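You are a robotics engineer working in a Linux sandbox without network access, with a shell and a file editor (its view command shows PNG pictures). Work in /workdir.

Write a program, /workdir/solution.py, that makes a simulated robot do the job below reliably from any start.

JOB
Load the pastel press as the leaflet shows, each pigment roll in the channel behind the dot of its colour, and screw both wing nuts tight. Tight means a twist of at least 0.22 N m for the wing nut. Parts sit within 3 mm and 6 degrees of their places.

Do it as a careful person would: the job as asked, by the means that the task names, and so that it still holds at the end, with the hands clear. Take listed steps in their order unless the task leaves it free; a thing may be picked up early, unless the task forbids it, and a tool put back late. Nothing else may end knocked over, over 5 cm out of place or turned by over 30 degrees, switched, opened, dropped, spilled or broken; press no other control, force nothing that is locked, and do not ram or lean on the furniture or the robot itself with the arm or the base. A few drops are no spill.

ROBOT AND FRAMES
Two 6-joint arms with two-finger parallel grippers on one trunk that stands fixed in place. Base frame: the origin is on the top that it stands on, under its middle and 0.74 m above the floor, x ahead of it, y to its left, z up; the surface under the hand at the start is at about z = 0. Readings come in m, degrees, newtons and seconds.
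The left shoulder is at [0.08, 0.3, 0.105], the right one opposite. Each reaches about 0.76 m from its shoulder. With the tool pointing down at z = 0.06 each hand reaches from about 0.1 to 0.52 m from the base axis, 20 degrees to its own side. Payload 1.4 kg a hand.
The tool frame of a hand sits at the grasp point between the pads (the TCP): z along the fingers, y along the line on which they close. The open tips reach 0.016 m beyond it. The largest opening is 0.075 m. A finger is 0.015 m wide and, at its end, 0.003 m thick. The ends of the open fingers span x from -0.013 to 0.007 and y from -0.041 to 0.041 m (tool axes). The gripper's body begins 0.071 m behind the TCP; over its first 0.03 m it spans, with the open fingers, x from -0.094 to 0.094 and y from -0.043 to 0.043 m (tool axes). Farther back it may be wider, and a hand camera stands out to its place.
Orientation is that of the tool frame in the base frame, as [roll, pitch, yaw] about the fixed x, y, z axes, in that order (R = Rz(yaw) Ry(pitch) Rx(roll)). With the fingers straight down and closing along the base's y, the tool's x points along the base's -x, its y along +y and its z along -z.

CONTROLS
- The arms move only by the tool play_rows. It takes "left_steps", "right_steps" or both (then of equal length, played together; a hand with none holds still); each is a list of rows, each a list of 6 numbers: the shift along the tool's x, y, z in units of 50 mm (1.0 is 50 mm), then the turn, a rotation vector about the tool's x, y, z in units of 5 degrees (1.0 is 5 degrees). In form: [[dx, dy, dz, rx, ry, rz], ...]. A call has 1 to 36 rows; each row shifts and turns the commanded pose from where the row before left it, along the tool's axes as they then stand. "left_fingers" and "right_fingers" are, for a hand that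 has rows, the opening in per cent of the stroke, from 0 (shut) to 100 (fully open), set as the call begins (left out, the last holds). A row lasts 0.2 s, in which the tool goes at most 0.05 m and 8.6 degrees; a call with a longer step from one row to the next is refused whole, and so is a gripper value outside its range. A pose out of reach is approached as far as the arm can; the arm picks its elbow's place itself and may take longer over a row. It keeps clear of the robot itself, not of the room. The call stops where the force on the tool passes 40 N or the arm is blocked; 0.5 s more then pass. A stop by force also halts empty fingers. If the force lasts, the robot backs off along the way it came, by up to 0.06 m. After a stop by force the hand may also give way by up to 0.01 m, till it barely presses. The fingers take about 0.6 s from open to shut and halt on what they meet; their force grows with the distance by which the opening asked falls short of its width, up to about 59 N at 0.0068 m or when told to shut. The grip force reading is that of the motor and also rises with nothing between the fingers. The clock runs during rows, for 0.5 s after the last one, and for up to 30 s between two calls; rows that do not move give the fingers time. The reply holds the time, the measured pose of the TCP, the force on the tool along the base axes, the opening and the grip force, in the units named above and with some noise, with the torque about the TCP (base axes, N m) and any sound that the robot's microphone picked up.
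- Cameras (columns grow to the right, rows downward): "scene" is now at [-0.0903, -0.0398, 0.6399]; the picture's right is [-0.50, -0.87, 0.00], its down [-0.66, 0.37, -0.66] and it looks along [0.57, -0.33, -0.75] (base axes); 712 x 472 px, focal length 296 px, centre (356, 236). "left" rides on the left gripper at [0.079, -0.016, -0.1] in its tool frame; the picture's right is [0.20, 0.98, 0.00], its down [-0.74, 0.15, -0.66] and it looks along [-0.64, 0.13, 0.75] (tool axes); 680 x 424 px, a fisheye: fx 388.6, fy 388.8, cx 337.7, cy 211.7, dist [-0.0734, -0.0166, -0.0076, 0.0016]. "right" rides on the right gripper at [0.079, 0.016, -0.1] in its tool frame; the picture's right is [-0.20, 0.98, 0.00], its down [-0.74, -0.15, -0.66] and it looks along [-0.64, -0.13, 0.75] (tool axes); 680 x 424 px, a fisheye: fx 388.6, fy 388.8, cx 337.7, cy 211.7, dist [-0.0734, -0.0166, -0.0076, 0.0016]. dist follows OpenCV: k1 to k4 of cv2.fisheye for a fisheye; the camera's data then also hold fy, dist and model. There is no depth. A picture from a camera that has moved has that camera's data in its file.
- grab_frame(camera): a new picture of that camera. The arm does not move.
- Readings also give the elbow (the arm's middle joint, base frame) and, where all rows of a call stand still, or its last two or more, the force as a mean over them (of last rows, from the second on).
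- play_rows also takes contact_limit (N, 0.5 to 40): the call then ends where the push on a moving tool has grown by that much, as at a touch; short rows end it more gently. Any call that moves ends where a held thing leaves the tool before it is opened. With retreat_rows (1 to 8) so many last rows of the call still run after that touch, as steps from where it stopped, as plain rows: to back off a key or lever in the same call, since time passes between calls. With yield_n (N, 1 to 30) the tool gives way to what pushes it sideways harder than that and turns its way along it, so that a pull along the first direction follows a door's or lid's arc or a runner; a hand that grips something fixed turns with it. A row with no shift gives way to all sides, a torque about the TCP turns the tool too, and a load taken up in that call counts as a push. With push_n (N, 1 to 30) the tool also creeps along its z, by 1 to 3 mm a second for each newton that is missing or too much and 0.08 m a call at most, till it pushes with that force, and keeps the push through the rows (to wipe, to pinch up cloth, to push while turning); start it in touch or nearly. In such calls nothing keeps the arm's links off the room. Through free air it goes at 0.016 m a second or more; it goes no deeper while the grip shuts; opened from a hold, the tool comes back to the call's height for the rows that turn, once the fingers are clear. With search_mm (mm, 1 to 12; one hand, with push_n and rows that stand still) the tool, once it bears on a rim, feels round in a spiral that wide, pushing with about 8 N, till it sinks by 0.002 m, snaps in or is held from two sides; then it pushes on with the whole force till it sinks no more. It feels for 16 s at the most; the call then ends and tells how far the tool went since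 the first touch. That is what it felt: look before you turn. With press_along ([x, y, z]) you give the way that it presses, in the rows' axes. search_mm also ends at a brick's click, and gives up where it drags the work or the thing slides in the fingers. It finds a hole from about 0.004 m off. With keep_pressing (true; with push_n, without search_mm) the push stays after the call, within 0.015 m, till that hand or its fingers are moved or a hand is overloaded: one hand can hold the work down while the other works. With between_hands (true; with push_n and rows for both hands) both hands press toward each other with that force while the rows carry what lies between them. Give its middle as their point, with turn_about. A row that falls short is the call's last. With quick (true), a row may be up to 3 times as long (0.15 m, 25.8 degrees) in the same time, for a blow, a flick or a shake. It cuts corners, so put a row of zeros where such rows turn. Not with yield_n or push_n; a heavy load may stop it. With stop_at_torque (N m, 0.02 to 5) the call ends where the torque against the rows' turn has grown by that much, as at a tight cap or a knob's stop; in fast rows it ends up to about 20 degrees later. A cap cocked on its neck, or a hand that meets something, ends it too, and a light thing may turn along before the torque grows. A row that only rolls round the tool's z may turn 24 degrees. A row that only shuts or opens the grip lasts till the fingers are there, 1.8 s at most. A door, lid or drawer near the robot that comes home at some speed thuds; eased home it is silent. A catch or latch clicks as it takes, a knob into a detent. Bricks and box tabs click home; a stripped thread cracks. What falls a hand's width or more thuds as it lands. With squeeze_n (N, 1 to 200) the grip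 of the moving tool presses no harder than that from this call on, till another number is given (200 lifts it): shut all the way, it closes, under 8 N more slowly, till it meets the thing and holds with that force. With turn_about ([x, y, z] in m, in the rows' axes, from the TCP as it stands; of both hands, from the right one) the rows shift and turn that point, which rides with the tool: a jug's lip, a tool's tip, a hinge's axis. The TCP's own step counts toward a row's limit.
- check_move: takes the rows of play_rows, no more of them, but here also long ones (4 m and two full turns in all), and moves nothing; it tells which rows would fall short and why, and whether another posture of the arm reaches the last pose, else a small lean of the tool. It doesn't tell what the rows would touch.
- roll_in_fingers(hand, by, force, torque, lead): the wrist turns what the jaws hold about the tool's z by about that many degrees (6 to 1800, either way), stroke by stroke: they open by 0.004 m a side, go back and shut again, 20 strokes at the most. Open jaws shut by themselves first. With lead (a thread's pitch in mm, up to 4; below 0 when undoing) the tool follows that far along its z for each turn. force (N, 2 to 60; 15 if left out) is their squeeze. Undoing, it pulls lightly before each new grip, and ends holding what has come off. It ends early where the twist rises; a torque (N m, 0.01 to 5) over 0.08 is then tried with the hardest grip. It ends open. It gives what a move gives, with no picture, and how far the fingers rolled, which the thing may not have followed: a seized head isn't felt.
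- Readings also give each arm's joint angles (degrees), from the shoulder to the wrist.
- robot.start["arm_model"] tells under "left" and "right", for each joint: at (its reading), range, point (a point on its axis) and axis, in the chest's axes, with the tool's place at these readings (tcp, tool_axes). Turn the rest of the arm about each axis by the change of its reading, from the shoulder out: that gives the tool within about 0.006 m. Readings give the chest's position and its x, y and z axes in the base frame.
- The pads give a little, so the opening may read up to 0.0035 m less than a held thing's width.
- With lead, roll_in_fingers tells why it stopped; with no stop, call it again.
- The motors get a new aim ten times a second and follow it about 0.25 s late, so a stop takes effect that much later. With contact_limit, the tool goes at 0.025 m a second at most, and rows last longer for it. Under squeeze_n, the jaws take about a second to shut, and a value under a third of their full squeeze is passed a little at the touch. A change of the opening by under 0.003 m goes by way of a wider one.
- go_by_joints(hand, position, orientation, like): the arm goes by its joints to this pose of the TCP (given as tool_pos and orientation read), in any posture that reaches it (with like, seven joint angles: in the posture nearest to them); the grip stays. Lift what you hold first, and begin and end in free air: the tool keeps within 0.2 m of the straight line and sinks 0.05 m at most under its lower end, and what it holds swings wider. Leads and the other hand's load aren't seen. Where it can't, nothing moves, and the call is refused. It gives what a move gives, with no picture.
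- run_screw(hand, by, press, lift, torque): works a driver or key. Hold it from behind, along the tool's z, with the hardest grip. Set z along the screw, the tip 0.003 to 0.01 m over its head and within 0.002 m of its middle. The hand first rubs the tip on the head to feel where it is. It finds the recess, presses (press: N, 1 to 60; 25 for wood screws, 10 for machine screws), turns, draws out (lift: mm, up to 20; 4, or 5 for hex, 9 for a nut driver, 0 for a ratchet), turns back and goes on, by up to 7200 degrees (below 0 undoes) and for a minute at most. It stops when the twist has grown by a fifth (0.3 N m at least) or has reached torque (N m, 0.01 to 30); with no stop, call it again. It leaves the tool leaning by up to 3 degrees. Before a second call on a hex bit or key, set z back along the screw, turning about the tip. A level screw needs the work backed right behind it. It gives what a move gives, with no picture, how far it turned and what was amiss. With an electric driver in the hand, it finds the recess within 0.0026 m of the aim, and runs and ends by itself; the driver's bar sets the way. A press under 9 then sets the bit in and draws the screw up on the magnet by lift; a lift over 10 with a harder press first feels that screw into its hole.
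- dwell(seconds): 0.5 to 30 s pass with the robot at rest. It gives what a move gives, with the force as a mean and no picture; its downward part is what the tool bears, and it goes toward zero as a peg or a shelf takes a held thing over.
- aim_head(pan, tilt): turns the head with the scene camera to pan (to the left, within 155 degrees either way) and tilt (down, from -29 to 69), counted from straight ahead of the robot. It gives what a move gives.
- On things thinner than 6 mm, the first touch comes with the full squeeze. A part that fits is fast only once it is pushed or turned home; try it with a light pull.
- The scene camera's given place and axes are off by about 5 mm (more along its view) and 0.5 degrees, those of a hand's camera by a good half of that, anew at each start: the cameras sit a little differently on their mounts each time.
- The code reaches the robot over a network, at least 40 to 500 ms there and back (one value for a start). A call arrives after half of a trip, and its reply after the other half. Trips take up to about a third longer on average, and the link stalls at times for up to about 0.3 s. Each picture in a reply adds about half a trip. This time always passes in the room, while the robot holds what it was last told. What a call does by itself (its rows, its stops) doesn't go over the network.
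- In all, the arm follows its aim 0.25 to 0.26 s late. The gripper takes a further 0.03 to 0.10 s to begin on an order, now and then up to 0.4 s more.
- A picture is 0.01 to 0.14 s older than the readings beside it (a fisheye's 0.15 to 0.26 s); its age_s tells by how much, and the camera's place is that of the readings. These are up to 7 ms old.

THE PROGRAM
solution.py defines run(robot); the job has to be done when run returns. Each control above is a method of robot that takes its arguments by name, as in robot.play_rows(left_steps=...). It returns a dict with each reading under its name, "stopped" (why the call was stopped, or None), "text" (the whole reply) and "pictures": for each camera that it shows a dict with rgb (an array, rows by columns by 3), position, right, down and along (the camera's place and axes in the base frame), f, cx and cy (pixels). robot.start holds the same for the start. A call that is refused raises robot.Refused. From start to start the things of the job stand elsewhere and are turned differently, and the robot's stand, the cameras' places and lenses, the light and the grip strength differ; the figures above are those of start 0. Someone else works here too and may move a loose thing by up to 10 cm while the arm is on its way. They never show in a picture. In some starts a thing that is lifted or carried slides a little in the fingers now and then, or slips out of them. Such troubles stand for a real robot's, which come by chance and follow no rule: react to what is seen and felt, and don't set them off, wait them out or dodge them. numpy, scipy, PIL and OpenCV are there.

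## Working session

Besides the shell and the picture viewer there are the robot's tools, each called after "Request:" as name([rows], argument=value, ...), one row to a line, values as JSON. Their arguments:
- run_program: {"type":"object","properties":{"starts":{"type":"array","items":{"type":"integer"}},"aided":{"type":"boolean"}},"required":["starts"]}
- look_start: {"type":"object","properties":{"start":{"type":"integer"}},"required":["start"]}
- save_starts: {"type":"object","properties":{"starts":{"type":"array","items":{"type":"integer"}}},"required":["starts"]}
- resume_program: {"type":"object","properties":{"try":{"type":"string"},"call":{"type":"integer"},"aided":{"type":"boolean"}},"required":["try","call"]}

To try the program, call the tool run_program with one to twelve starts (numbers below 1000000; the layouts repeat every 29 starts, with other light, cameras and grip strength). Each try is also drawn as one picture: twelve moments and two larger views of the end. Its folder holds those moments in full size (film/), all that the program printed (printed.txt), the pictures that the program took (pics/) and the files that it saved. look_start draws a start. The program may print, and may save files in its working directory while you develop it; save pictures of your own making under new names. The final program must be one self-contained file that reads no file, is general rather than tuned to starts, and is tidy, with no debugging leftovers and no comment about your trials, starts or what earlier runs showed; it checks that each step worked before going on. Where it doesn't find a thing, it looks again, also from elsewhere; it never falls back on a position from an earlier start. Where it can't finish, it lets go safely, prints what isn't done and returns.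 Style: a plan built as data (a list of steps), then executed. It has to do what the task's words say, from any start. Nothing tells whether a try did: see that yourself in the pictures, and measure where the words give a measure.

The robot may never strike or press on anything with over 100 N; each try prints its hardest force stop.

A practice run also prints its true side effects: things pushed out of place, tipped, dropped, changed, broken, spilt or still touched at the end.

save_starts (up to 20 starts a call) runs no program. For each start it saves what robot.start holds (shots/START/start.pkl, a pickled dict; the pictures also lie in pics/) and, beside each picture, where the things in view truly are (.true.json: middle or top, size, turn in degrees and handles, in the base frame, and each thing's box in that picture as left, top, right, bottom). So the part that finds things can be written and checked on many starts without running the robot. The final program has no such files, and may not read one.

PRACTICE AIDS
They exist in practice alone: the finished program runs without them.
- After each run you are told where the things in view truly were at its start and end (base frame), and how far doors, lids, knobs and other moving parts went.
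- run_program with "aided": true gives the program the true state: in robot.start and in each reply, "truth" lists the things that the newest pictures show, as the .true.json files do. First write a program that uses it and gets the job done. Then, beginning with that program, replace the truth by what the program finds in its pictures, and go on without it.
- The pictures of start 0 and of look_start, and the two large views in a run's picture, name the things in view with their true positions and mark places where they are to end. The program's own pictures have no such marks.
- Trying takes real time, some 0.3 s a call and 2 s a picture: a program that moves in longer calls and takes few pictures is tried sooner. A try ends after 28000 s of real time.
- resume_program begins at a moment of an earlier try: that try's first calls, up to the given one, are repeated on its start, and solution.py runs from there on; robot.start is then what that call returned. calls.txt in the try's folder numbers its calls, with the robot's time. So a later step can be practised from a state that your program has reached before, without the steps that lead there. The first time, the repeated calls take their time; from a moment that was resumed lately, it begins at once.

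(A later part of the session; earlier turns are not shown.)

```bash
cd /workdir; cat src/45_room.py src/50_hand.py
```

```text
# ---------------------------------------------------------------------------------- clearances

def balls(a, b, radius):
    """A row of overlapping balls from one point to another: x, y, z and radius of each."""
    count = 2 + int(np.linalg.norm(np.subtract(b, a)) / (1.5 * radius))
    return np.column_stack([np.linspace(a, b, count), np.full(count, radius)])


def moved_balls(T, spheres):
    return np.column_stack([apply(T, spheres[:, :3]), spheres[:, 3]])


@cache
def hand_balls(side, opening_mm):
    """The gripper and its camera as balls in the tool's axes."""
    camera = (86, 17 if side == "right" else -17, -108)
    parts = [balls((-15, 0, -125), camera, 8), [(*camera, 24)], balls((-44, 0, -105), (-44, 0, -175), 32)]
    parts += [balls((-8, y, -76), (-82, y, -76), 15) for y in (-29, 0, 29)]
    for z, back, radius in ((13.5, -6.5, 2), (9, -11, 2.2), (3, -16, 2.6), (-4, -22, 3), (-12, -30, 4),
                            (-22, -38, 6), (-33, -52, 8), (-45, -80, 11), (-58, -100, 13)):
        for y in (opening_mm / 2 + radius, -opening_mm / 2 - radius):
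            parts.append(balls((6.4 - radius, y, z), (back + radius, y, z), radius))
    return np.vstack(parts) * MM


def arm_balls(arm, q, in_hand):
    """The links of an arm as balls, with those given in the tool's axes."""
    tool, p, axes = arm.chain(q)
    knuckle = p[2] + 0.06 * unit(cross(p[3] - p[2], axes[2])) + 0.015 * unit(p[3] - p[2])
    links = [(p[1], p[2], 0.042, 7), (p[2], knuckle, 0.056, 2), (knuckle, p[3], 0.04, 6), (p[3], p[4], 0.044, 3)]
    rows = [np.column_stack([a + np.arange(n)[:, None] / (n - 1) * (b - a), np.full(n, r)]) for a, b, r, n in links]
    return np.vstack(rows + [moved_balls(tool, in_hand)])


class Room:
    """What stands on the table, as boxes."""

    def __init__(self):
        self.boxes = {}
        self.put("table", np.eye(4), (-2000, -2000, -1000), (2000, 2000, 0))

    def put(self, name, place, low, high):
        """Enter a box by two corners, in mm and in the axes of `place`."""
        self.boxes[name] = (inverse(place @ shift(*np.add(low, high) * MM / 2))[:3], np.subtract(high, low) * MM / 2)

    def remove(self, name):
        self.boxes.pop(name, None)

    def gaps(self, spheres, ignore=()):
        """How far each of the balls is from the nearest box."""
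        frames, halves = (np.array(x) for x in zip(*(box for name, box in self.boxes.items() if name not in ignore)))
        beyond = np.abs(frames[..., :3] @ spheres[:, :3].T + frames[..., 3:]) - halves[..., None]
        distances = np.sqrt((np.maximum(beyond, 0) ** 2).sum(1)) + np.minimum(beyond.max(1), 0)
        return distances.min(0) - spheres[:, 3]

    def gap(self, spheres, ignore=()):
        return float(self.gaps(spheres, ignore).min())


# ---------------------------------------------------------------------------------------- hand

def read_tool(reply, side):
    roll, pitch, yaw = np.array(reply[side + "_orientation"]) * DEG
    return pose(about_z(yaw) @ about_y(pitch) @ about_x(roll), reply[side + "_tool_pos"])


class Hand:
    """One arm with its gripper and camera, moved to true poses despite friction and misreadings."""

    FRICTION = np.array([0.27, 0.78, 0.55, 0.55, 0.5, 0.38]) * DEG   # a moving joint trails by this
    SCATTER = np.array([0.07, 0.09, 0.13, 0.11, 0.11, 0.11]) * DEG   # and stops this far off
    STIFFNESS = np.array([80.0, 80, 80, 10, 10, 10])                # N m a radian
    LEAST_ELBOW = 30 * DEG

    def __init__(self, robot, side, room, press):
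        self.robot, self.side, self.room, self.reply = robot, side, room, robot.start
        self.arm = Arm(robot.start, side)
        self.aim = read_tool(robot.start, side)
        mount = inverse(self.aim) @ View(robot.start["pictures"][side]).read_pose
        self.calibration = Calibration(self.arm, mount, press, self.arm.solve(self.aim)[0])
        self.held = np.zeros((0, 4))
        self.load, self.load_point, self.doubt = 0.0, np.zeros(3), np.zeros((7, 7))
        self.doubt[:6, :6] = spread([2] * 3, [0.4] * 3)

    def tool(self):
        return self.calibration.tool()

    def joints(self):
        return self.calibration.q + self.calibration.error(self.calibration.q, self.calibration.way)

    def opening(self):
        return self.reply[self.side + "_opening"]

    def force(self):
        return np.array(self.reply[self.side + "_force"])

    def torque(self):
        return np.array(self.reply[self.side + "_ft_torque"])

    def bearing(self, point):
        """The direction from the arm's foot to a point."""
        return np.arctan2(point[1] - self.arm.foot[1], point[0] - self.arm.foot[0])

    def look(self):
        view = View(self.robot.grab_frame(camera=self.side)["pictures"][self.side])
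        view.pose = self.calibration.camera()
        view.hidden = fingers_mask(view, self.tool(), self.opening())
        return view

    # What the arm can reach, and by which way.

    def body(self, q, opening=None):
        opening = self.opening() if opening is None else opening
        return arm_balls(self.arm, q, np.vstack([hand_balls(self.side, round(opening / MM)), self.held]))

    def reach(self, target):
        """The true joint angles for a pose, or None if the arm cannot take it."""
        q, short = self.arm.solve(target)
        read = q - self.calibration.error(q, np.zeros(6))
        return q if short == 0 and self.arm.room(read) > 0 and min(q[2], read[2]) > self.LEAST_ELBOW else None

    def gap(self, target, opening=None, ignore=()):
        """The room round the arm at a pose; far below zero if it is out of reach."""
        q = self.reach(target)
        return -1.0 if q is None else self.room.gap(self.body(q, opening), ignore)

    def grasp_gap(self, target, opening, ignore=()):
        """The same, but the fingertips, which have to come close to things, need a quarter of the room."""
        q = self.reach(target)
        if q is None:
            return -1.0
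        body = self.body(q, opening)
        tips = np.linalg.norm(body[:, :3] - target[:3, 3], axis=1) < opening / 2 + 15 * MM
        return float((self.room.gaps(body, ignore) * (1 + 3 * tips)).min())

    def above(self, target, height):
        """A pose that much higher, drawn in towards the foot as far as the arm needs."""
        for back in np.arange(0, 0.06, 0.003):
            higher = shift(*about_z(self.bearing(target[:3, 3])) @ (-back, 0, height)) @ target
            if self.reach(higher) is not None:
                break
        return higher

    def lifted(self, q, height):
        """The same joint angles with the shoulder raised till the tool is at that height."""
        q = q.copy()
        while self.arm.tool(q)[2, 3] < height and q[1] > -45 * DEG:
            q[1] -= 1.5 * DEG
        return q

    @staticmethod
    def joint_line(start, end):
        rows = max(np.linalg.norm((end - start)[:3]) / (3.5 * DEG), np.linalg.norm((end - start)[3:]) / (7 * DEG), 1e-3)
        return [end + (start - end) * left / rows for left in [*np.arange(rows - 1, 0.5, -1), min(0.35, rows / 3), 0]]

    def spare(self, path, margin, opening=None):
        """The least room along a path beyond the margin, which shrinks to what its two ends have."""
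        bodies = [self.body(q, opening) for q in path]
        gaps = np.array([self.room.gaps(body) for body in bodies])
        needed = np.full(gaps.shape, margin)
        for end in (0, -1):
            away = np.linalg.norm((bodies - bodies[end])[..., :3], axis=2)
            needed = np.minimum(needed, gaps[end] + 0.15 * away - 1.5 * MM)
        return (gaps - needed).min()

    def route(self, goal, margin, opening=None):
        start = self.joints()
        level, options = max(self.arm.tool(q)[2, 3] for q in (start, goal)), []
        for height in (0, *(level + lift for lift in (0, 0.025, 0.05, 0.09, 0.14, 0.2))):
            corners = [start, self.lifted(start, height), self.lifted(goal, height), goal]
            path = [start] + [q for a, b in zip(corners, corners[1:]) if np.any(a != b) for q in self.joint_line(a, b)]
            options.append((self.spare(path, margin, opening), path))
            if options[-1][0] >= 0:
                break
        spare, path = max(options, key=lambda option: option[0])
        if spare < -0.6 * margin:
            raise Trouble("there is no clear way for the arm")
        return path

    # Moving.

    def _take(self, reply):
        self.reply = reply
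        self.calibration.follow(self.arm.solve(read_tool(reply, self.side))[0])
        if reply["stopped"]:
            self.aim = read_tool(reply, self.side)
            self.doubt[:6, :6] += spread([8] * 3, [1.5] * 3)
            raise Stop(reply["stopped"].split(";")[0])

    def _play(self, commands, opening=None, **options):
        """Send commanded joint angles, one set a row."""
        if opening is not None:
            options[self.side + "_fingers"] = float(np.clip(100 * opening / OPEN, 0, 100))
        rows = []
        for q in commands:
            start, end = self.aim, self.arm.tool(q)
            way = untwist(inverse(start) @ end)
            parts = int(max(np.linalg.norm(way[:3]) / (45 * MM), np.linalg.norm(way[3:]) / (8 * DEG))) + 1
            for part in range(1, parts + 1):
                aim = between(start, end, part / parts)
                step, self.aim = untwist(inverse(self.aim) @ aim), aim
                rows.append([float(x) for x in np.concatenate([step[:3] / (50 * MM), step[3:] / (5 * DEG)])])
        for first in range(0, len(rows), 36):
            self._take(self.robot.play_rows(**{self.side + "_steps": rows[first:first + 36]}, **options))

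    def _command(self, q, way):
        """The joint readings that go with true angles, and the command that bears the load there."""
        goal = q - self.calibration.error(q - self.calibration.error(q, way), way)
        return goal, goal - self.load * self.sag(goal)

    def run(self, path, free=True, **options):
        """Go through true joint angles, leading each joint by its friction, then ease off."""
        before = self.calibration.q
        last, way, push, commands = self.joints(), self.calibration.way, np.zeros(6), []
        for q in path:
            way = np.clip(way + (q - last) / (0.15 * DEG), -1, 1)
            push = np.clip(push + (q - last) / (0.03 * DEG), -1, 1)
            goal, rest = self._command(q, way)
            commands.append(rest + push * self.FRICTION)
            last = q
        self._play(commands + [commands[-1]] * 2 + [rest + 0.2 * push * self.FRICTION], **options)
        if free:
            self._learn(goal, np.abs(push) > 0.9, np.linalg.norm(self.calibration.q - before))

    def sag(self, q):
        """How far the joints give under each kilogram of load."""
        tool, places, axes = self.arm.chain(q)
        return (np.cross(apply(tool, self.load_point) - places, -9.81 * UP) * axes).sum(1) / self.STIFFNESS

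    def _learn(self, goal, moved, distance):
        """Correct the tracked command and the load by where the joints that moved came to rest."""
        tool, places, axes = self.arm.chain(goal)
        self.doubt[:6, :6] += spread([0.05 + 0.5 * distance] * 3, [0.01 + 0.05 * distance] * 3)
        slopes = np.vstack([np.cross(axes, tool[:3, 3] - places).T, axes.T])
        slopes = np.column_stack([np.linalg.inv(slopes), self.sag(goal)])[moved]
        noise = np.diag((1.3 * self.SCATTER[moved]) ** 2)
        gain = self.doubt @ slopes.T @ np.linalg.inv(slopes @ self.doubt @ slopes.T + noise)
        change = gain @ (self.calibration.q - goal)[moved]
        self.doubt -= gain @ slopes @ self.doubt
        self.aim = pose(rotation(change[3:6]) @ self.aim[:3, :3], self.aim[:3, 3] + change[:3])
        self.load += change[6]

    def go(self, target, opening=None, margin=20 * MM):
        """Travel to a pose through free air."""
        goal = self.reach(target)
        if goal is None:
            raise Trouble("a pose is out of reach")
        self.run(self.route(goal, margin, opening), opening=opening)

    def straight(self, start, target, step, turn=5 * DEG):
        """True joint angles along a straight line of the tool, slowing towards its end."""
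        way = untwist(inverse(start) @ target)
        rows = max(np.linalg.norm(way[:3]) / step, np.linalg.norm(way[3:]) / turn, 1e-3)
        left = [*np.arange(rows - 1, 0.5, -1), min(0.35, rows / 3), 0]
        return [self.arm.solve(between(start, target, 1 - x / rows))[0] for x in left]

    def move(self, target, step=12 * MM, turn=5 * DEG, **options):
        self.run(self.straight(self.tool(), target, step, turn), **options)

    def miss(self, target, point=(0, 0, 0), weights=1.0):
        """How far a point in the tool's axes is from where it belongs, and how far the tool is turned."""
        tool = self.tool()
        return weights * np.concatenate([apply(target, point) - apply(tool, point),
                                         rotation_vector(target[:3, :3] @ tool[:3, :3].T)])

    def arrive(self, target, tolerance=0.6 * MM, point=(0, 0, 0)):
        """Shiver the joints out of their friction, then nudge as few of them as will do."""
        goal, rest = self._command(self.arm.solve(target)[0], np.zeros(6))
        swings = [(-1) ** k * (self.FRICTION + 0.4 * DEG * (1 - k / 5)) * (1, 1, -1, 1, 1, 1) for k in range(10)]
        self._play([rest + swing for swing in swings for _ in range(2)] + [rest])
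        self._learn(goal, np.ones(6, bool), 0.0)
        weights = np.array([1, 1, 0.5, 0.03, 0.03, 0.03])
        for _ in range(3):
            miss = self.miss(target, point, weights)
            if np.linalg.norm(miss) < tolerance:
                return
            tool, places, axes = self.arm.chain(self.joints())
            slopes = weights[:, None] * np.vstack([np.cross(axes, apply(tool, point) - places).T, axes.T])
            options = []
            for subset in range(1, 64):
                chosen = slopes * [subset >> j & 1 for j in range(6)]
                nudge = np.linalg.lstsq(chosen, miss, rcond=None)[0]
                options.append((np.sum((chosen @ nudge - miss) ** 2) + np.sum((chosen * self.SCATTER) ** 2), subset, nudge))
            self.run([self.joints() + min(options)[2]])

    def grip(self, opening, rows=1, squeeze=200):
        self._play([self.arm.solve(self.aim)[0]] * rows, opening, squeeze_n=squeeze)

    def carry(self, mass, centre=(0, 0, 0)):
        """Lead the arm for a weight at a point in the tool's axes; a negative one makes it press down."""
        self.load, self.load_point = mass, centre
        self.doubt[6], self.doubt[:, 6] = 0, 0
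        self.doubt[6, 6] = (0.3 * mass) ** 2
```

```bash
cd /workdir; cat src/60_job.py src/65_parts.py
```

```text
# ----------------------------------------------------------------------------------- the bench

LEAFLET = ("sheet", "stand")
LEAFLET_PLAY = 30 * MM   # the leaflet is pushed no more once its middle has moved this far


def leaning(hand, point, heading, least=0, opening=OPEN, margin=12 * MM):
    """The most upright pose of the tool at a point that the arm can take, if there is any."""
    for lean in np.arange(least, 70, 3) * DEG:
        target = pose(pointing(heading, lean), point)
        if hand.gap(target, opening) > margin:
            return target


def beyond_board(point):
    """How far a point in the press's axes lies outside the board's edge; below zero inside it."""
    return float(np.max(np.abs(point[:2]) - BOARD_HALF))


class Job:
    """The robot, its working hand, and what is known of the things on the table."""

    def __init__(self, robot):
        self.robot, self.room, self.hand = robot, Room(), None
        self.board_seen = self.leaflet = self.first_leaflet = self.holding = self.held = self.taken_at = None
        self.lower = Mould("lower mould", lower_outline, "white", LOWER_HEIGHT, LOWER_SEAT, 0.12)
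        self.upper = Mould("upper mould", upper_outline, "steel", UPPER_HEIGHT, LOWER_SEAT + LOWER_HEIGHT, 0.22)
        self.rolls = [Roll(colour) for colour in ("red", "yellow", "blue")]
        self.nuts = [Nut("first wing nut"), Nut("second wing nut")]
        self.parts = [self.lower, self.upper, *self.rolls, *self.nuts]
        self.channels = {}

    def press(self):
        return self.hand.calibration.press()

    def place(self, part):
        return self.hand.tool() @ self.held if part is self.holding else self.press() @ part.spot

    def note(self, part, place):
        part.spot = None if place is None else inverse(self.press()) @ place
        self.furnish()

    def hold(self, part, held):
        """Take note that the fingers hold a part, which has this pose in the tool's axes."""
        if part is not self.holding:
            self.hand.carry(part.mass, apply(held, part.middle))
        self.holding, self.held, self.hand.held = part, held, moved_balls(held, part.balls())
        self.furnish()

    def release(self):
        part, place = self.holding, self.holding and self.place(self.holding)
        self.holding, self.hand.held = None, np.zeros((0, 4))
        self.hand.carry(0.0)
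        if part:
            self.note(part, place)

    def furnish(self):
        """Enter the board, the press, the tray, the leaflet and the parts in the room."""
        press = self.press()
        boxes = {"board": ((-380, -150, 0), (380, 150, 10)), "cleats": ((-111, -67.5, 0), (111, 55.5, 18)),
                 "bed": ((-95, -52, 0), (95, 40, BED_TOP / MM)), "tray": ((TRAY[0], TRAY[2], 0), (TRAY[1], TRAY[3], 18))}
        for name, corners in boxes.items():
            self.room.put(name, press, *corners)
        for end in (-1, 1):
            self.room.put(("stud", end), press @ shift(end * STUD_X), (-4, -4, 0), (4, 4, STUD_TOP / MM))
        if self.leaflet is not None:
            self.room.put("sheet", press @ self.leaflet @ pose(about_x(SHEET_SLANT)), (-210, 0, -6), (210, SHEET_HEIGHT, 0))
            self.room.put("stand", press @ self.leaflet, (-210, 0, 0), (210, 193, 4))
        for part in self.parts:
            self.room.remove(part.name)
            if part.spot is not None and part is not self.holding:
                self.room.put(part.name, self.place(part), part.low, part.high)

    def head_view(self, pan, tilt):
        reply = self.robot.aim_head(pan=float(pan / DEG), tilt=float(tilt / DEG))
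        view = View(self.robot.grab_frame(camera="scene")["pictures"]["scene"])
        for side in ("left", "right"):
            arm = Arm(self.robot.start, side)
            hide_balls(view, arm_balls(arm, arm.solve(read_tool(reply, side))[0], hand_balls(side, 75)))
        return view

    def screen(self, view, target=None):
        """Tell a view which parts may hide the target, which is a part or else the press."""
        targets = [target] if target else self.fitted_moulds()
        view.blocks = [(self.place(part), (part.low - 1.2) * MM, (part.high + 1.2) * MM)
                       for part in self.parts if part.spot is not None and part not in targets]

    def fitted_moulds(self):
        return [mould for mould in (self.lower, self.upper) if mould.fitted]

    def loaded_outline(self, eye):
        """The press with the moulds that are in it."""
        outline = press_outline(eye)
        for mould in self.fitted_moulds():
            seat = mould.seat * UP
            outline.behind(eye, mould.low + seat / MM - 1.2, mould.high + seat / MM + 1.2)
            outline.parts.append(mould.shape(eye - seat / MM).rows() + np.pad(seat, (0, 6)))
        return outline

    def fix(self, view):
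        """Improve the calibration with what the view shows of the press; tells whether it showed."""
        calibration = self.hand.calibration
        doubt = calibration.press_doubt()
        draws, tries = (9000, 8) if np.trace(doubt[:3, :3]) > (10 * MM) ** 2 else (300, 2)
        self.screen(view)
        fit = search_edges(view, self.loaded_outline, self.press(), 2 * doubt, draws, tries)
        DEV(self, None, "  fix", fit=fit, by=untwist(inverse(self.press()) @ fit.place))
        if fit.share < 0.55 or fit.count < 40:
            return False
        calibration.see_press(inverse(view.pose) @ fit.place, fit.noise())
        view.pose = calibration.camera()
        self.furnish()
        return True

    def look(self):
        view = self.hand.look()
        self.fix(view)
        return view

    def track(self, part, view, doubt, draws=600):
        """Find a part in a view near where it is expected; tells whether it showed."""
        self.screen(view, part)
        fit = search_edges(view, part.shape, self.place(part), doubt, draws, 3)
        DEV(self, view, "track " + part.name, [(part.shape, fit.place)], fit=fit, by=untwist(inverse(self.place(part)) @ fit.place), part=part)
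        shows = part.shows_in(fit)
        if shows:
            self.note(part, fit.place)
        return shows

    def discover(self, part, view, masks):
        """Search all of a view for a part, on the board or beside it."""
        self.screen(view, part)
        others = [self.place(other)[:3, 3] for other in self.parts if other.spot is not None and other is not part]
        fits = [fit for fit in part.search(view, masks)
                if beyond_board(apply(inverse(self.press()), fit.place[:3, 3])) < 0.12
                and all(np.linalg.norm(fit.place[:3, 3] - other) > 13 * MM for other in others)]
        if fits:
            fit = max(fits, key=lambda fit: (fit.share - 0.45) * np.sqrt(fit.count))
            DEV(self, view, "found " + part.name, [(part.shape, fit.place)], fit=fit, part=part)
            self.note(part, fit.place)


def find_press(job):
    for pan in (-15, 10, -45, 40):
        fit = find_board(job.head_view(pan * DEG, 50 * DEG))
        if fit.share > 0.55 and fit.count > 120:
            job.board_seen = fit.place
            side = "left" if fit.place[1, 3] > 0 else "right"
            job.hand = Hand(job.robot, side, job.room, flat_pose(*fit.place[:2, 3], yaw_of(fit.place)))
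            return job.furnish()
    raise Trouble("the work board does not show")


def perch(job, swing):
    """Draw the hand in, lift it above everything and swing the arm towards the robot's middle."""
    hand, options = job.hand, []
    start, goal = hand.joints(), np.array([-swing if hand.side == "left" else swing, -28, 80, 80, 90, 0]) * DEG
    postures = [np.array([-26, 95, 80, 90, 0]) * DEG, goal[1:]] if hand.tool()[2, 3] < 0.25 else [goal[1:]]
    for dodge in np.arange(-15, 16, 5) * DEG:
        corners = [start, *(np.append(start[0] + dodge, posture) for posture in postures), goal]
        path = [start] + [q for a, b in zip(corners, corners[1:]) for q in hand.joint_line(a, b)]
        options.append((min(hand.spare(path, 20 * MM), 0) - abs(dodge) / (5 * DEG) * MM, dodge, path))
    DEV(job, None, "perch", options=[o[0] / MM for o in options])
    hand.run(max(options)[2])


def see_leaflet(job, pan):
    """Search the head camera's picture for the leaflet; tells whether it showed beyond doubt."""
    view = job.head_view(pan, 52 * DEG)
    fit = find_leaflet(view)
    DEV(job, view, "leaflet", [(leaflet_outline, fit.place)], fit=fit)
    if fit.share < 0.85 or fit.count < 55:
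        return False
    job.leaflet = job.first_leaflet = inverse(job.board_seen) @ fit.place
    job.furnish()
    return True


def locate_leaflet(job):
    see_leaflet(job, -35 * DEG)
    for swing, pan in ((35, -35), (0, -15), (35, -60), (0, 30)):
        perch(job, swing)
        if see_leaflet(job, pan * DEG):
            return
    if job.leaflet is None:
        raise Trouble("the leaflet does not show")


def make_way(job, targets):
    """Where the arm would brush the leaflet at these poses, slide the leaflet's near end back a little."""
    hand, middle = job.hand, np.array([0, 0.0965, 0])
    links = np.vstack([hand.body(hand.arm.solve(target)[0]) for target in targets])

    def clear():
        return job.room.gap(links, [name for name in job.room.boxes if name not in LEAFLET]) > 10 * MM

    def moved():
        return np.linalg.norm(apply(job.leaflet, middle) - apply(job.first_leaflet, middle))
    if clear() or moved() > LEAFLET_PLAY:
        return False
    sheet = job.press() @ job.leaflet
    back, near = yaw_of(sheet) + np.pi / 2, np.sign(apply(inverse(sheet), (*hand.arm.foot, 0))[0])
    options = []
    for x, lean, roll in grid((190, 170, 140, 110), (15, 30), (-90, 90)):
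        R = pointing(back, lean * DEG, roll * DEG)
        touch = pose(R, apply(sheet, on_leaflet(near * x, 65)[0] * MM) - R @ (0, 0, 0.016))
        line = [shift(*about_z(back) @ (depth * MM, 0, 0)) @ touch for depth in (-35, 15, 25, 35, 45, 55, 65, 75)]
        room = min(hand.gap(line[0], 0), *(hand.gap(target, 0, LEAFLET) for target in line[:5]))
        options.append((min(room, 15 * MM) + x * 1e-5, len(options), line))
    room, _, line = max(options)
    DEV(job, None, "push", options=[round(o[0] / MM) for o in options])
    if room < 5 * MM:
        return False
    hand.go(line[0], 0, 25 * MM)
    for target in line[1:]:
        if clear() or moved() > LEAFLET_PLAY or hand.gap(target, 0, LEAFLET) < 3 * MM:
            break
        hand.move(target, 5 * MM, free=False)
        view = job.head_view(np.arctan2(sheet[1, 3], sheet[0, 3]), 52 * DEG)
        fit = search_edges(view, leaflet_outline, job.board_seen @ job.leaflet, spread([6, 9, 1], [0.3, 0.3, 2]))
        job.leaflet = inverse(job.board_seen) @ fit.place
        job.furnish()
        DEV(job, view, "pushed", [(leaflet_outline, fit.place)], fit=fit, gap=job.room.gap(links, [name for name in job.room.boxes if name not in LEAFLET]), moved=moved())
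    hand.move(line[0], free=False)
    return True


def calibrate(job):
    """Look at the press from several sides, and at the hand's own fingers."""
    hand, views, fixed = job.hand, [], 0
    calibration = hand.calibration
    stations = [(0, 5, 0.05, 0.14), (-45, 15, 0.04, 0.13), (40, 15, 0.04, 0.13), (-20, 30, 0.02, 0.125), (0, 0, 0.09, 0.12),
                (20, 25, 0.05, 0.15), (-30, 5, 0.07, 0.13), (0, 20, 0.07, 0.16), (15, 5, 0.07, 0.13)]
    for turn, lean, back, height in stations:
        centre = job.press()[:3, 3]
        heading = hand.bearing(centre) + turn * DEG
        target = leaning(hand, centre + about_z(heading) @ (-back, 0, height), heading, lean)
        if target is None or fixed >= 5:
            continue
        hand.go(target, OPEN, 25 * MM if fixed else 45 * MM)
        views.append(hand.look())
        fixed += job.fix(views[-1])
        DEV(job, views[-1], "cal", [(press_outline, job.press())], fixed=fixed)
        if len(views) == 3:
            blend = View(job.robot.start["pictures"][hand.side])
            blend.channels, blend.pose = np.mean([view.channels for view in views], 0), calibration.mount
            fit = search_edges(blend, fingers_outline(OPEN), np.eye(4), spread([3] * 3, [0.25] * 3))
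            if fit.share > 0.5:
                calibration.see_fingers(inverse(calibration.mount) @ fit.place, fit.noise())
    if fixed < 4:
        raise Trouble("the hand's camera does not make out the press")




# ------------------------------------------------------------------- finding and picking parts

def look_at(job, point, distance, turn=0.0):
    """Bring the hand's camera to see a point just clear of the fingertips, from as near as it can."""
    hand, seat = job.hand, job.hand.calibration.seat()
    ray = about_y(10 * DEG) @ unit(-seat[:3, 3])
    for further, swing, lean in sorted(grid(np.arange(8) * 0.03, (0, -20, 20), (10, 0, 20, 30, 40)),
                                       key=lambda row: row[0] * 400 + abs(row[1]) + abs(row[2] - 10) / 2):
        R = pointing(hand.bearing(point) + turn + swing * DEG, lean * DEG)
        target = pose(R, point - R @ (seat[:3, 3] + (distance + further) * ray))
        if hand.gap(target, OPEN) > 18 * MM:
            hand.go(target, OPEN)
            return job.look()


def survey(job, turn=0.0):
    """Look over the bench, stretch by stretch, till no part is missing."""
    stretches = [(-230, -20), (260, -15), (-130, -130), (-280, 70), (-330, -100), (120, 20), (290, -70), (-60, 100),
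                 (100, -140), (350, 70), (-400, 0), (-200, -190), (0, 0), (400, -80), (230, 140)]
    for x, y in stretches:
        missing = [part for part in job.parts if part.spot is None]
        if not missing:
            return
        view = look_at(job, apply(job.press(), (x * MM, y * MM, 0.02)), 0.27, turn)
        if view is not None:
            masks = colour_masks(view, job.press())
            DEV(job, view, "survey")
            for part in missing:
                job.discover(part, view, masks)


def locate(job, part):
    """Look for a part from close by where it was last seen; if it is not there, look everywhere."""
    for turn in np.array([0, 25, -25, 12]) * DEG:
        if part.spot is None:
            survey(job, turn)
        if part.spot is None:
            continue
        view = look_at(job, apply(job.place(part), part.middle), 0.21, turn)
        if view is not None and job.track(part, view, part.LYING):
            return
        job.note(part, None)
        if view is not None:
            job.discover(part, view, colour_masks(view, job.press()))
    raise Trouble(f"the {part.name} does not show")


def close_in(job, part, target, heights, opening):
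    """Come down over a part by stages, measuring it anew at each; `target` gives the pose for its place."""
    hand, doubt = job.hand, part.LYING
    for height in heights:
        hand.go(hand.above(target(job.place(part)), height), opening, 15 * MM)
        before = job.place(part)
        if not job.track(part, job.look(), doubt) or np.linalg.norm((job.place(part) - before)[:3, 3]) > 20 * MM:
            raise Trouble(f"the {part.name} is not where it was seen")
        doubt = part.LYING / 6


def clearest_grasp(job, part, grasps):
    """Of some tool poses in a part's axes, taken from either side, the one with most room: (merit, pose)."""
    hand, options = job.hand, []
    for rank, grasp in enumerate(grasps):
        for turned in (grasp, flat_pose(0, 0, np.pi) @ grasp):
            target = job.place(part) @ turned
            room = min(hand.grasp_gap(pose, part.OPENING, (part.name,)) for pose in (raised(target, 2 * MM), hand.above(target, 40 * MM)))
            twisted = abs(hand.arm.solve(target)[0][5])
            options.append((min(room, 12 * MM) - (0.3 * rank + twisted) * MM, len(options), turned))
    return max(options)[::2]


def pick(job, part, target, heights):
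    """Grip a part at the pose that `target` gives for its place, and lift it."""
    hand = job.hand
    close_in(job, part, target, heights, part.OPENING)
    grasp = target(job.place(part))
    hand.move(raised(grasp, 3 * MM), 5 * MM)
    hand.arrive(grasp, 0.8 * MM)
    DEV(job, None, "at " + part.name, miss=hand.miss(grasp))
    hand.grip(0, 6, part.SQUEEZE)
    if abs(hand.opening() - part.WIDTH) > 3.5 * MM:
        raise Trouble(f"the fingers did not close on the {part.name}")
    held, job.taken_at = inverse(hand.tool()) @ job.place(part), inverse(job.press()) @ hand.tool()
    job.hold(part, shift(y=-apply(held, part.middle)[1]) @ held)
    hand.move(hand.above(hand.tool(), 30 * MM), 8 * MM)
    check_hold(job, hand.look())


def check_hold(job, view):
    """Measure how the held part sits in the fingers."""
    part = job.holding
    if abs(job.hand.opening() - part.WIDTH) > 3.5 * MM:
        raise Trouble(f"the {part.name} has left the fingers")
    job.screen(view, part)
    fits = [search_edges(view, part.shape, job.place(part), part.HELD * widen, draws, 3) for widen, draws in ((0.1, 60), (6, 900))]
    fit = fits[1] if fits[1].share > fits[0].share + 0.12 else fits[0]
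    DEV(job, view, "held " + part.name, [(part.shape, fit.place)], fit=fit, shares=[f.share for f in fits], by=untwist(inverse(job.place(part)) @ fit.place), part=part)
    if not part.shows_in(fit, True):
        raise Trouble(f"the {part.name} does not sit in the fingers as it should")
    job.hold(part, inverse(job.hand.tool()) @ fit.place)


def let_go(job, opening, lift=35 * MM):
    """Take the load off the arm, open the fingers and rise."""
    hand = job.hand
    job.release()
    rise = hand.straight(hand.tool(), hand.above(hand.tool(), lift), 8 * MM)
    hand.run([hand.joints()] * 4 + rise, opening=opening, squeeze_n=200)
```

```bash
cd /workdir; cat src/70_moulds.py src/75_rolls.py
```

```text
# -------------------------------------------------------------------------------------- moulds

HOOK = np.array([4.4, 0, 13.4]) * MM    # the point of the shut fingers that goes into a mould's hole
HOOK_FORCE = 4.5                        # N
PULL_STEP = 10 * MM


def facing_out(hand, place):
    """A part's place, turned end for end if that makes its x axis point away from the arm's foot."""
    return place @ flat_pose(0, 0, np.pi * (np.cos(yaw_of(place) - hand.bearing(place[:3, 3])) < 0))


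def mould_grasps(job, mould):
    """The tool poses, in the mould's axes, with which the arm can set it on the studs; the best first."""
    hand, grasps = job.hand, []
    seat = facing_out(hand, raised(job.press(), mould.seat))
    for along, lean in grid((-30, -15, 0), np.arange(5, 50, 5), 0)[:, :2]:
        grasp = shift(along * MM) @ tips_down(lean * DEG, 3.5 * MM)
        if all(hand.gap(raised(seat, rise) @ grasp, OPEN, LEAFLET + (mould.name,)) > 0
               for rise in (0, STUD_TOP + 18 * MM - mould.seat)):
            grasps.append((abs(lean - 27) + abs(along + 15) / 3, len(grasps), grasp))
    return [grasp for _, _, grasp in sorted(grasps)]


def grasp_for(job, mould, place, grasps, ignore=LEAFLET):
    """The first of the grasps that the arm can take, and lift from, with the mould at that place."""
    hand, place = job.hand, facing_out(job.hand, place)
    for grasp in grasps:
        further = shift(*about_z(hand.bearing(place[:3, 3])) @ (6 * MM, 0, 45 * MM))
        if hand.reach(further @ place @ grasp) is not None and hand.gap(place @ grasp, OPEN, ignore + (mould.name,)) > 0:
            return grasp


def hook_pose(hand, point, axes):
    """The tool with its hook at a point; `axes` are its turn from the bearing, its lean and its roll."""
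    R = pointing(hand.bearing(point) + axes[0], *axes[1:])
    return pose(R, point - R @ HOOK)


def hook_axes(job, point, options):
    """The first of some ways of holding the tool with which its hook can be at a point."""
    for axes in options:
        if job.hand.grasp_gap(hook_pose(job.hand, point + 5 * MM * UP, axes), 0, LEAFLET) > 6 * MM:
            return axes


def dragged(place, hook, direction):
    """Where a mould gets to as the point `hook` of it is drawn one step that way."""
    lever, step = place[:3, :3] @ (*hook[:2], 0), about_z(direction) @ (PULL_STEP, 0, 0)
    turn = cross(lever, step)[2] / (lever @ lever + (51 * MM) ** 2)
    return flat_pose(*(place[:3, 3] + lever + step)[:2], yaw_of(place) + turn, place[2, 3]) @ shift(-hook[0], -hook[1])


def awkwardness(hand, place):
    """How far out a mould lies, with what its lying crosswise costs in reach."""
    crosswise = abs(np.sin(yaw_of(place) - hand.bearing(place[:3, 3])))
    return np.linalg.norm(place[:2, 3] - hand.arm.foot) + 0.12 * crosswise ** 2


def plan_pull(job, mould, grasps):
    """Search for a way of drawing a mould to where it can be grasped, or at least nearer.

    Gives the point to hook, in the mould's axes, and each step's place of the mould and axes of the tool.
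    """
    hand, to_press, lying = job.hand, inverse(job.press()), job.place(mould)
    on_table = lying[2, 3] < 3 * MM and tilt_of(lying) < 3 * DEG
    start = flat_pose(*lying[:2, 3], yaw_of(lying), 0 if on_table else BOARD_TOP)
    rim = np.vstack([grid(np.linspace(-83, 83, 12), (-29, 29), 4), grid((-83, 83), (-10, 10), 4)]) * MM
    rim, floor = np.column_stack([rim, np.zeros(len(rim))]), ("table", mould.name) + (() if on_table else ("board",))
    least_gap = min(10 * MM, job.room.gap(moved_balls(start, rim), floor) - MM)

    def overhang(place, hook):
        return 0 if on_table else max(-15 * MM, *(beyond_board(apply(to_press @ place, point)) for point in (hook, 0 * hook)))

    def slides(place, hook):
        return job.room.gap(moved_balls(place, rim), floor) > least_gap and overhang(place, hook) <= overhang(start, hook) + MM

    def easy(place):
        out = about_z(hand.bearing(place[:3, 3])) @ (12 * MM, 0, 0)
        return all(grasp_for(job, mould, shift(*out) @ place @ flat_pose(0, 0, turn), grasps[::2]) is not None
                   for turn in (-7 * DEG, 7 * DEG))
    ways = grid(np.arange(-30, 31, 15), np.arange(35, 76, 5), (0, -25, 25, -50, 50, -70, 70, -90, 90)) * DEG
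    ways = ways[np.argsort(np.abs(ways) @ (0.3, 2, 0.4))]
    order = count()
    queue = [(0, next(order), 0, hook, None, start, ways[side * ways[:, 2] >= 0], ()) for hook in mould.hooks for side in (-1, 1)]
    best, seen = (awkwardness(hand, start) - 15 * MM, None, None), set()
    while queue and len(seen) < 4000:
        _, _, cost, hook, direction, place, options, steps = heappop(queue)
        cell = (*hook, *np.rint(np.append(place[:2, 3] / (8 * MM), yaw_of(place) / (8 * DEG))), options[0][2] > 0, steps and 1 or next(order))
        if cell in seen:
            continue
        seen.add(cell)
        job.room.put(mould.name, place, mould.low, mould.high)
        axes = hook_axes(job, apply(place, hook), options) if slides(place, hook) else None
        if axes is None:
            continue
        steps = (*steps, (place, axes))
        if easy(place):
            best = (0, hook, steps)
            break
        best = min(best, (awkwardness(hand, place) + cost / 10, hook, steps), key=lambda option: option[0])
        options = ways[(np.abs(ways - axes) < np.array([16, 6, 26]) * DEG).all(1)]
        for way in np.arange(0, 360, 22.5) * DEG if direction is None else direction + np.array([0, -22.5, 22.5]) * DEG:
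            after = dragged(place, hook, way)
            spent = cost + PULL_STEP * (0.3 + 0.1 * (way != direction) + max(0, axes[1] / DEG - 50) / 25)
            heappush(queue, (spent + awkwardness(hand, after), next(order), spent, hook, way, after, options, steps))
    job.furnish()
    if best[1] is None:
        raise Trouble(f"the {mould.name} is out of the arm's reach")
    DEV(job, None, "pull plan", seen=len(seen), solved=best[0] == 0, hook=best[1] / MM, axes=best[2][0][1] / DEG, steps=len(best[2]))
    return best[1:]


def pull_closer(job, mould, grasps):
    """Hook a fingertip into the mould and draw it to where it can be grasped."""
    hand = job.hand
    hook, steps = plan_pull(job, mould, grasps)
    poses = [hook_pose(hand, apply(place, hook), axes) for place, axes in steps]
    make_way(job, poses[::3])

    def target(place):
        return hook_pose(hand, apply(place, hook), steps[0][1])
    close_in(job, mould, target, (35 * MM, 14 * MM), 0)
    start = target(job.place(mould))
    hand.arrive(raised(start, 6 * MM), 0.8 * MM, HOOK)
    DEV(job, None, "over hole", miss=hand.miss(raised(start, 6 * MM), HOOK))
    hand.move(start, 2 * MM, free=False)
    hand.carry(-HOOK_FORCE / 9.81, HOOK)
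    hand.run([hand.arm.solve(start)[0]] * 2, free=False)
    DEV(job, hand.look(), "hooked", [(mould.shape, job.place(mould))], miss=hand.miss(start, HOOK), F=hand.force())
    poses = [shift(*(start - poses[0])[:3, 3]) @ target for target in poses]
    for first in range(0, len(poses) - 1, 3):
        stage = poses[first:first + 4]
        hand.run([hand.arm.solve(between(a, b, part))[0] for a, b in zip(stage, stage[1:]) for part in (0.5, 1)], free=False)
        DEV(job, hand.look(), "pulling", miss=hand.miss(stage[-1], HOOK), F=hand.force())
        if hand.miss(stage[-1], HOOK)[2] > 11 * MM:
            break
        job.note(mould, steps[first + len(stage) - 1][0])
    hand.carry(0.0)
    let_go(job, 0)


def fetch_mould(job, mould):
    grasps = mould_grasps(job, mould)
    for _ in range(5):
        locate(job, mould)
        grasp = grasp_for(job, mould, job.place(mould), grasps, ())
        if grasp is None:
            grasp = grasp_for(job, mould, job.place(mould), grasps)
        if grasp is not None:
            job.note(mould, facing_out(job.hand, job.place(mould)))
            make_way(job, [job.place(mould) @ grasp])
            return pick(job, mould, lambda place: place @ grasp, (45 * MM, 22 * MM))
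        pull_closer(job, mould, grasps)
    raise Trouble(f"the {mould.name} cannot be brought within grasp")


def fit_mould(job, mould):
    """Fetch a mould and lower it over the studs."""
    hand = job.hand
    fetch_mould(job, mould)

    def at(height, aside=0.0):
        return facing_out(hand, job.press()) @ shift(0, aside, height) @ inverse(job.held)
    for aside in sorted((-55 * MM, 55 * MM), key=lambda y: -hand.gap(at(STUD_TOP + 18 * MM, y)))[:1]:
        if hand.gap(at(STUD_TOP + 18 * MM, aside)) > 8 * MM:
            hand.go(at(STUD_TOP + 18 * MM, aside), margin=15 * MM)
            check_hold(job, job.look())
    hand.go(at(STUD_TOP + 12 * MM), margin=15 * MM)
    check_hold(job, job.look())
    for attempt in range(4):
        for _ in range(3):
            hand.arrive(at(STUD_TOP + 3.5 * MM), 0.6 * MM, job.held[:3, 3])
            check_hold(job, job.look())
            off = apply(inverse(facing_out(hand, job.press())) @ job.place(mould), grid((-STUD_X, STUD_X), 0, 0))
            DEV(job, None, "over studs", off=off / MM)
            if np.abs(off[:, :2] - ((-STUD_X, 0), (STUD_X, 0))).max() < 0.9 * MM:
                break
        hand.move(at(STUD_TOP - 14 * MM), 2 * MM, free=False)
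        DEV(job, None, "threading", now=untwist(inverse(facing_out(hand, job.press())) @ job.place(mould)), F=hand.force())
        if apply(job.place(mould), grid((-STUD_X, STUD_X), 0, 0))[:, 2].max() < STUD_TOP - 6 * MM:
            break
        hand.move(at(STUD_TOP + 8 * MM), 3 * MM, free=False)
    else:
        raise Trouble(f"the {mould.name} does not go onto the studs")
    hand.move(at(mould.seat - 4 * MM), 3 * MM, free=False)
    DEV(job, None, "down", now=untwist(inverse(facing_out(hand, job.press())) @ job.place(mould)), F=hand.force())
    let_go(job, OPEN, 45 * MM)
    job.note(mould, raised(job.press(), mould.seat))
    if not job.track(mould, job.look(), spread([2, 2, 4], [2, 2, 2])):
        raise Trouble(f"the {mould.name} does not show in the press")
    DEV(job, None, "seated", spot=untwist(mould.spot))
    if np.abs(apply(mould.spot, grid((-STUD_X, STUD_X), 0, 0))[:, 2] - mould.seat).max() > 3 * MM:
        raise Trouble(f"the {mould.name} has not gone all the way down")
    job.note(mould, raised(job.press(), mould.seat))
    mould.fitted = True


# --------------------------------------------------------------------------------------- rolls

ROLL_GRASPS = [pose(pointing(0, lean * DEG)) @ shift(z=-14 * MM) for lean in (15, 5, 25, -5, 35, -15, 45)]


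def read_dots(job):
    """Tell from the dots on the bed which channel takes which colour."""
    channels = np.array([-1, 0, 1]) * CHANNEL_PITCH
    for turn in np.array([0, 25, -25]) * DEG:
        view = look_at(job, apply(job.press(), (0, DOT_Y, BED_TOP)), 0.22, turn)
        if view is None:
            continue
        pixels = view.project(apply(job.press(), grid(channels, DOT_Y, BED_TOP)))
        red, green, blue = (view.sample(pixels, image).ravel() for image in log_colours(view, 1.5))
        tints = {"red": red - green, "yellow": green - blue, "blue": blue - red}
        job.channels = {colour: channels[tint.argmax()] for colour, tint in tints.items()}
        DEV(job, None, "dots", **tints)
        if view.shows(pixels).all() and len(set(job.channels.values())) == 3 and all(
                tint.max() - np.median(tint) > 0.15 for tint in tints.values()):
            return
    raise Trouble("the dots on the bed do not show")


def channel_of(job, roll):
    """Where a roll belongs."""
    return facing_out(job.hand, job.press() @ shift(job.channels[roll.colour], 0, job.upper.seat))


def lies_in_channel(job, roll):
    ends = apply(inverse(channel_of(job, roll)) @ job.place(roll), grid(0, (-0.02, 0.02), 0))
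    DEV(job, None, "in channel", off=ends / MM)
    return np.abs(np.abs(ends) - (0, 0.02, 0)).max() < 3.5 * MM


def lay_roll(job):
    """Of the rolls still to go, take the one with most room round it and lay it in its channel."""
    hand, waiting = job.hand, [roll for roll in job.rolls if not roll.fitted]
    for roll in waiting:
        if roll.spot is None:
            locate(job, roll)
    roll = max(waiting, key=lambda roll: clearest_grasp(job, roll, ROLL_GRASPS)[0])
    locate(job, roll)
    if not lies_in_channel(job, roll):
        merit, grasp = clearest_grasp(job, roll, ROLL_GRASPS)
        DEV(job, None, "grasp " + roll.name, merit=merit / MM, lean=180 - tilt_of(grasp) / DEG)
        pick(job, roll, lambda place: place @ grasp, (35 * MM, 15 * MM))
        set_in_channel(job, roll)
    job.note(roll, channel_of(job, roll))
    roll.fitted = True


def set_in_channel(job, roll):
    hand = job.hand

    def at(height, spin):
        return raised(channel_of(job, roll), height) @ pose(about_y(spin)) @ inverse(job.held)

    def merit(spin):
        room = min(hand.grasp_gap(at(height, spin), OPEN, (roll.name,)) for height in (12 * MM, 50 * MM))
        return min(room, 12 * MM) - 8 * MM * abs(tilt_of(at(0, spin)) - 160 * DEG) * (1 if at(0, spin)[:2, 2] @ channel_of(job, roll)[:2, 0] > 0 else 9)
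    spin = max(np.arange(0, 360, 5) * DEG, key=merit)
    DEV(job, None, "spin", merit=merit(spin) / MM, lean=180 - tilt_of(at(0, spin)) / DEG)
    hand.go(at(50 * MM, spin), margin=15 * MM)
    check_hold(job, job.look())
    hand.move(at(16 * MM, spin), 8 * MM)
    check_hold(job, job.look())
    hand.arrive(at(9 * MM, spin), 0.7 * MM, job.held[:3, 3])
    hand.move(at(-4 * MM, spin), 2 * MM, free=False)
    DEV(job, None, "roll down", miss=hand.miss(at(0, spin), job.held[:3, 3]))
    let_go(job, 60 * MM)
    job.note(roll, channel_of(job, roll))
    if not job.track(roll, job.look(), spread([3, 3, 3], [4, 0.01, 4])) or not lies_in_channel(job, roll):
        raise Trouble(f"the {roll.name} does not lie in its channel")
```

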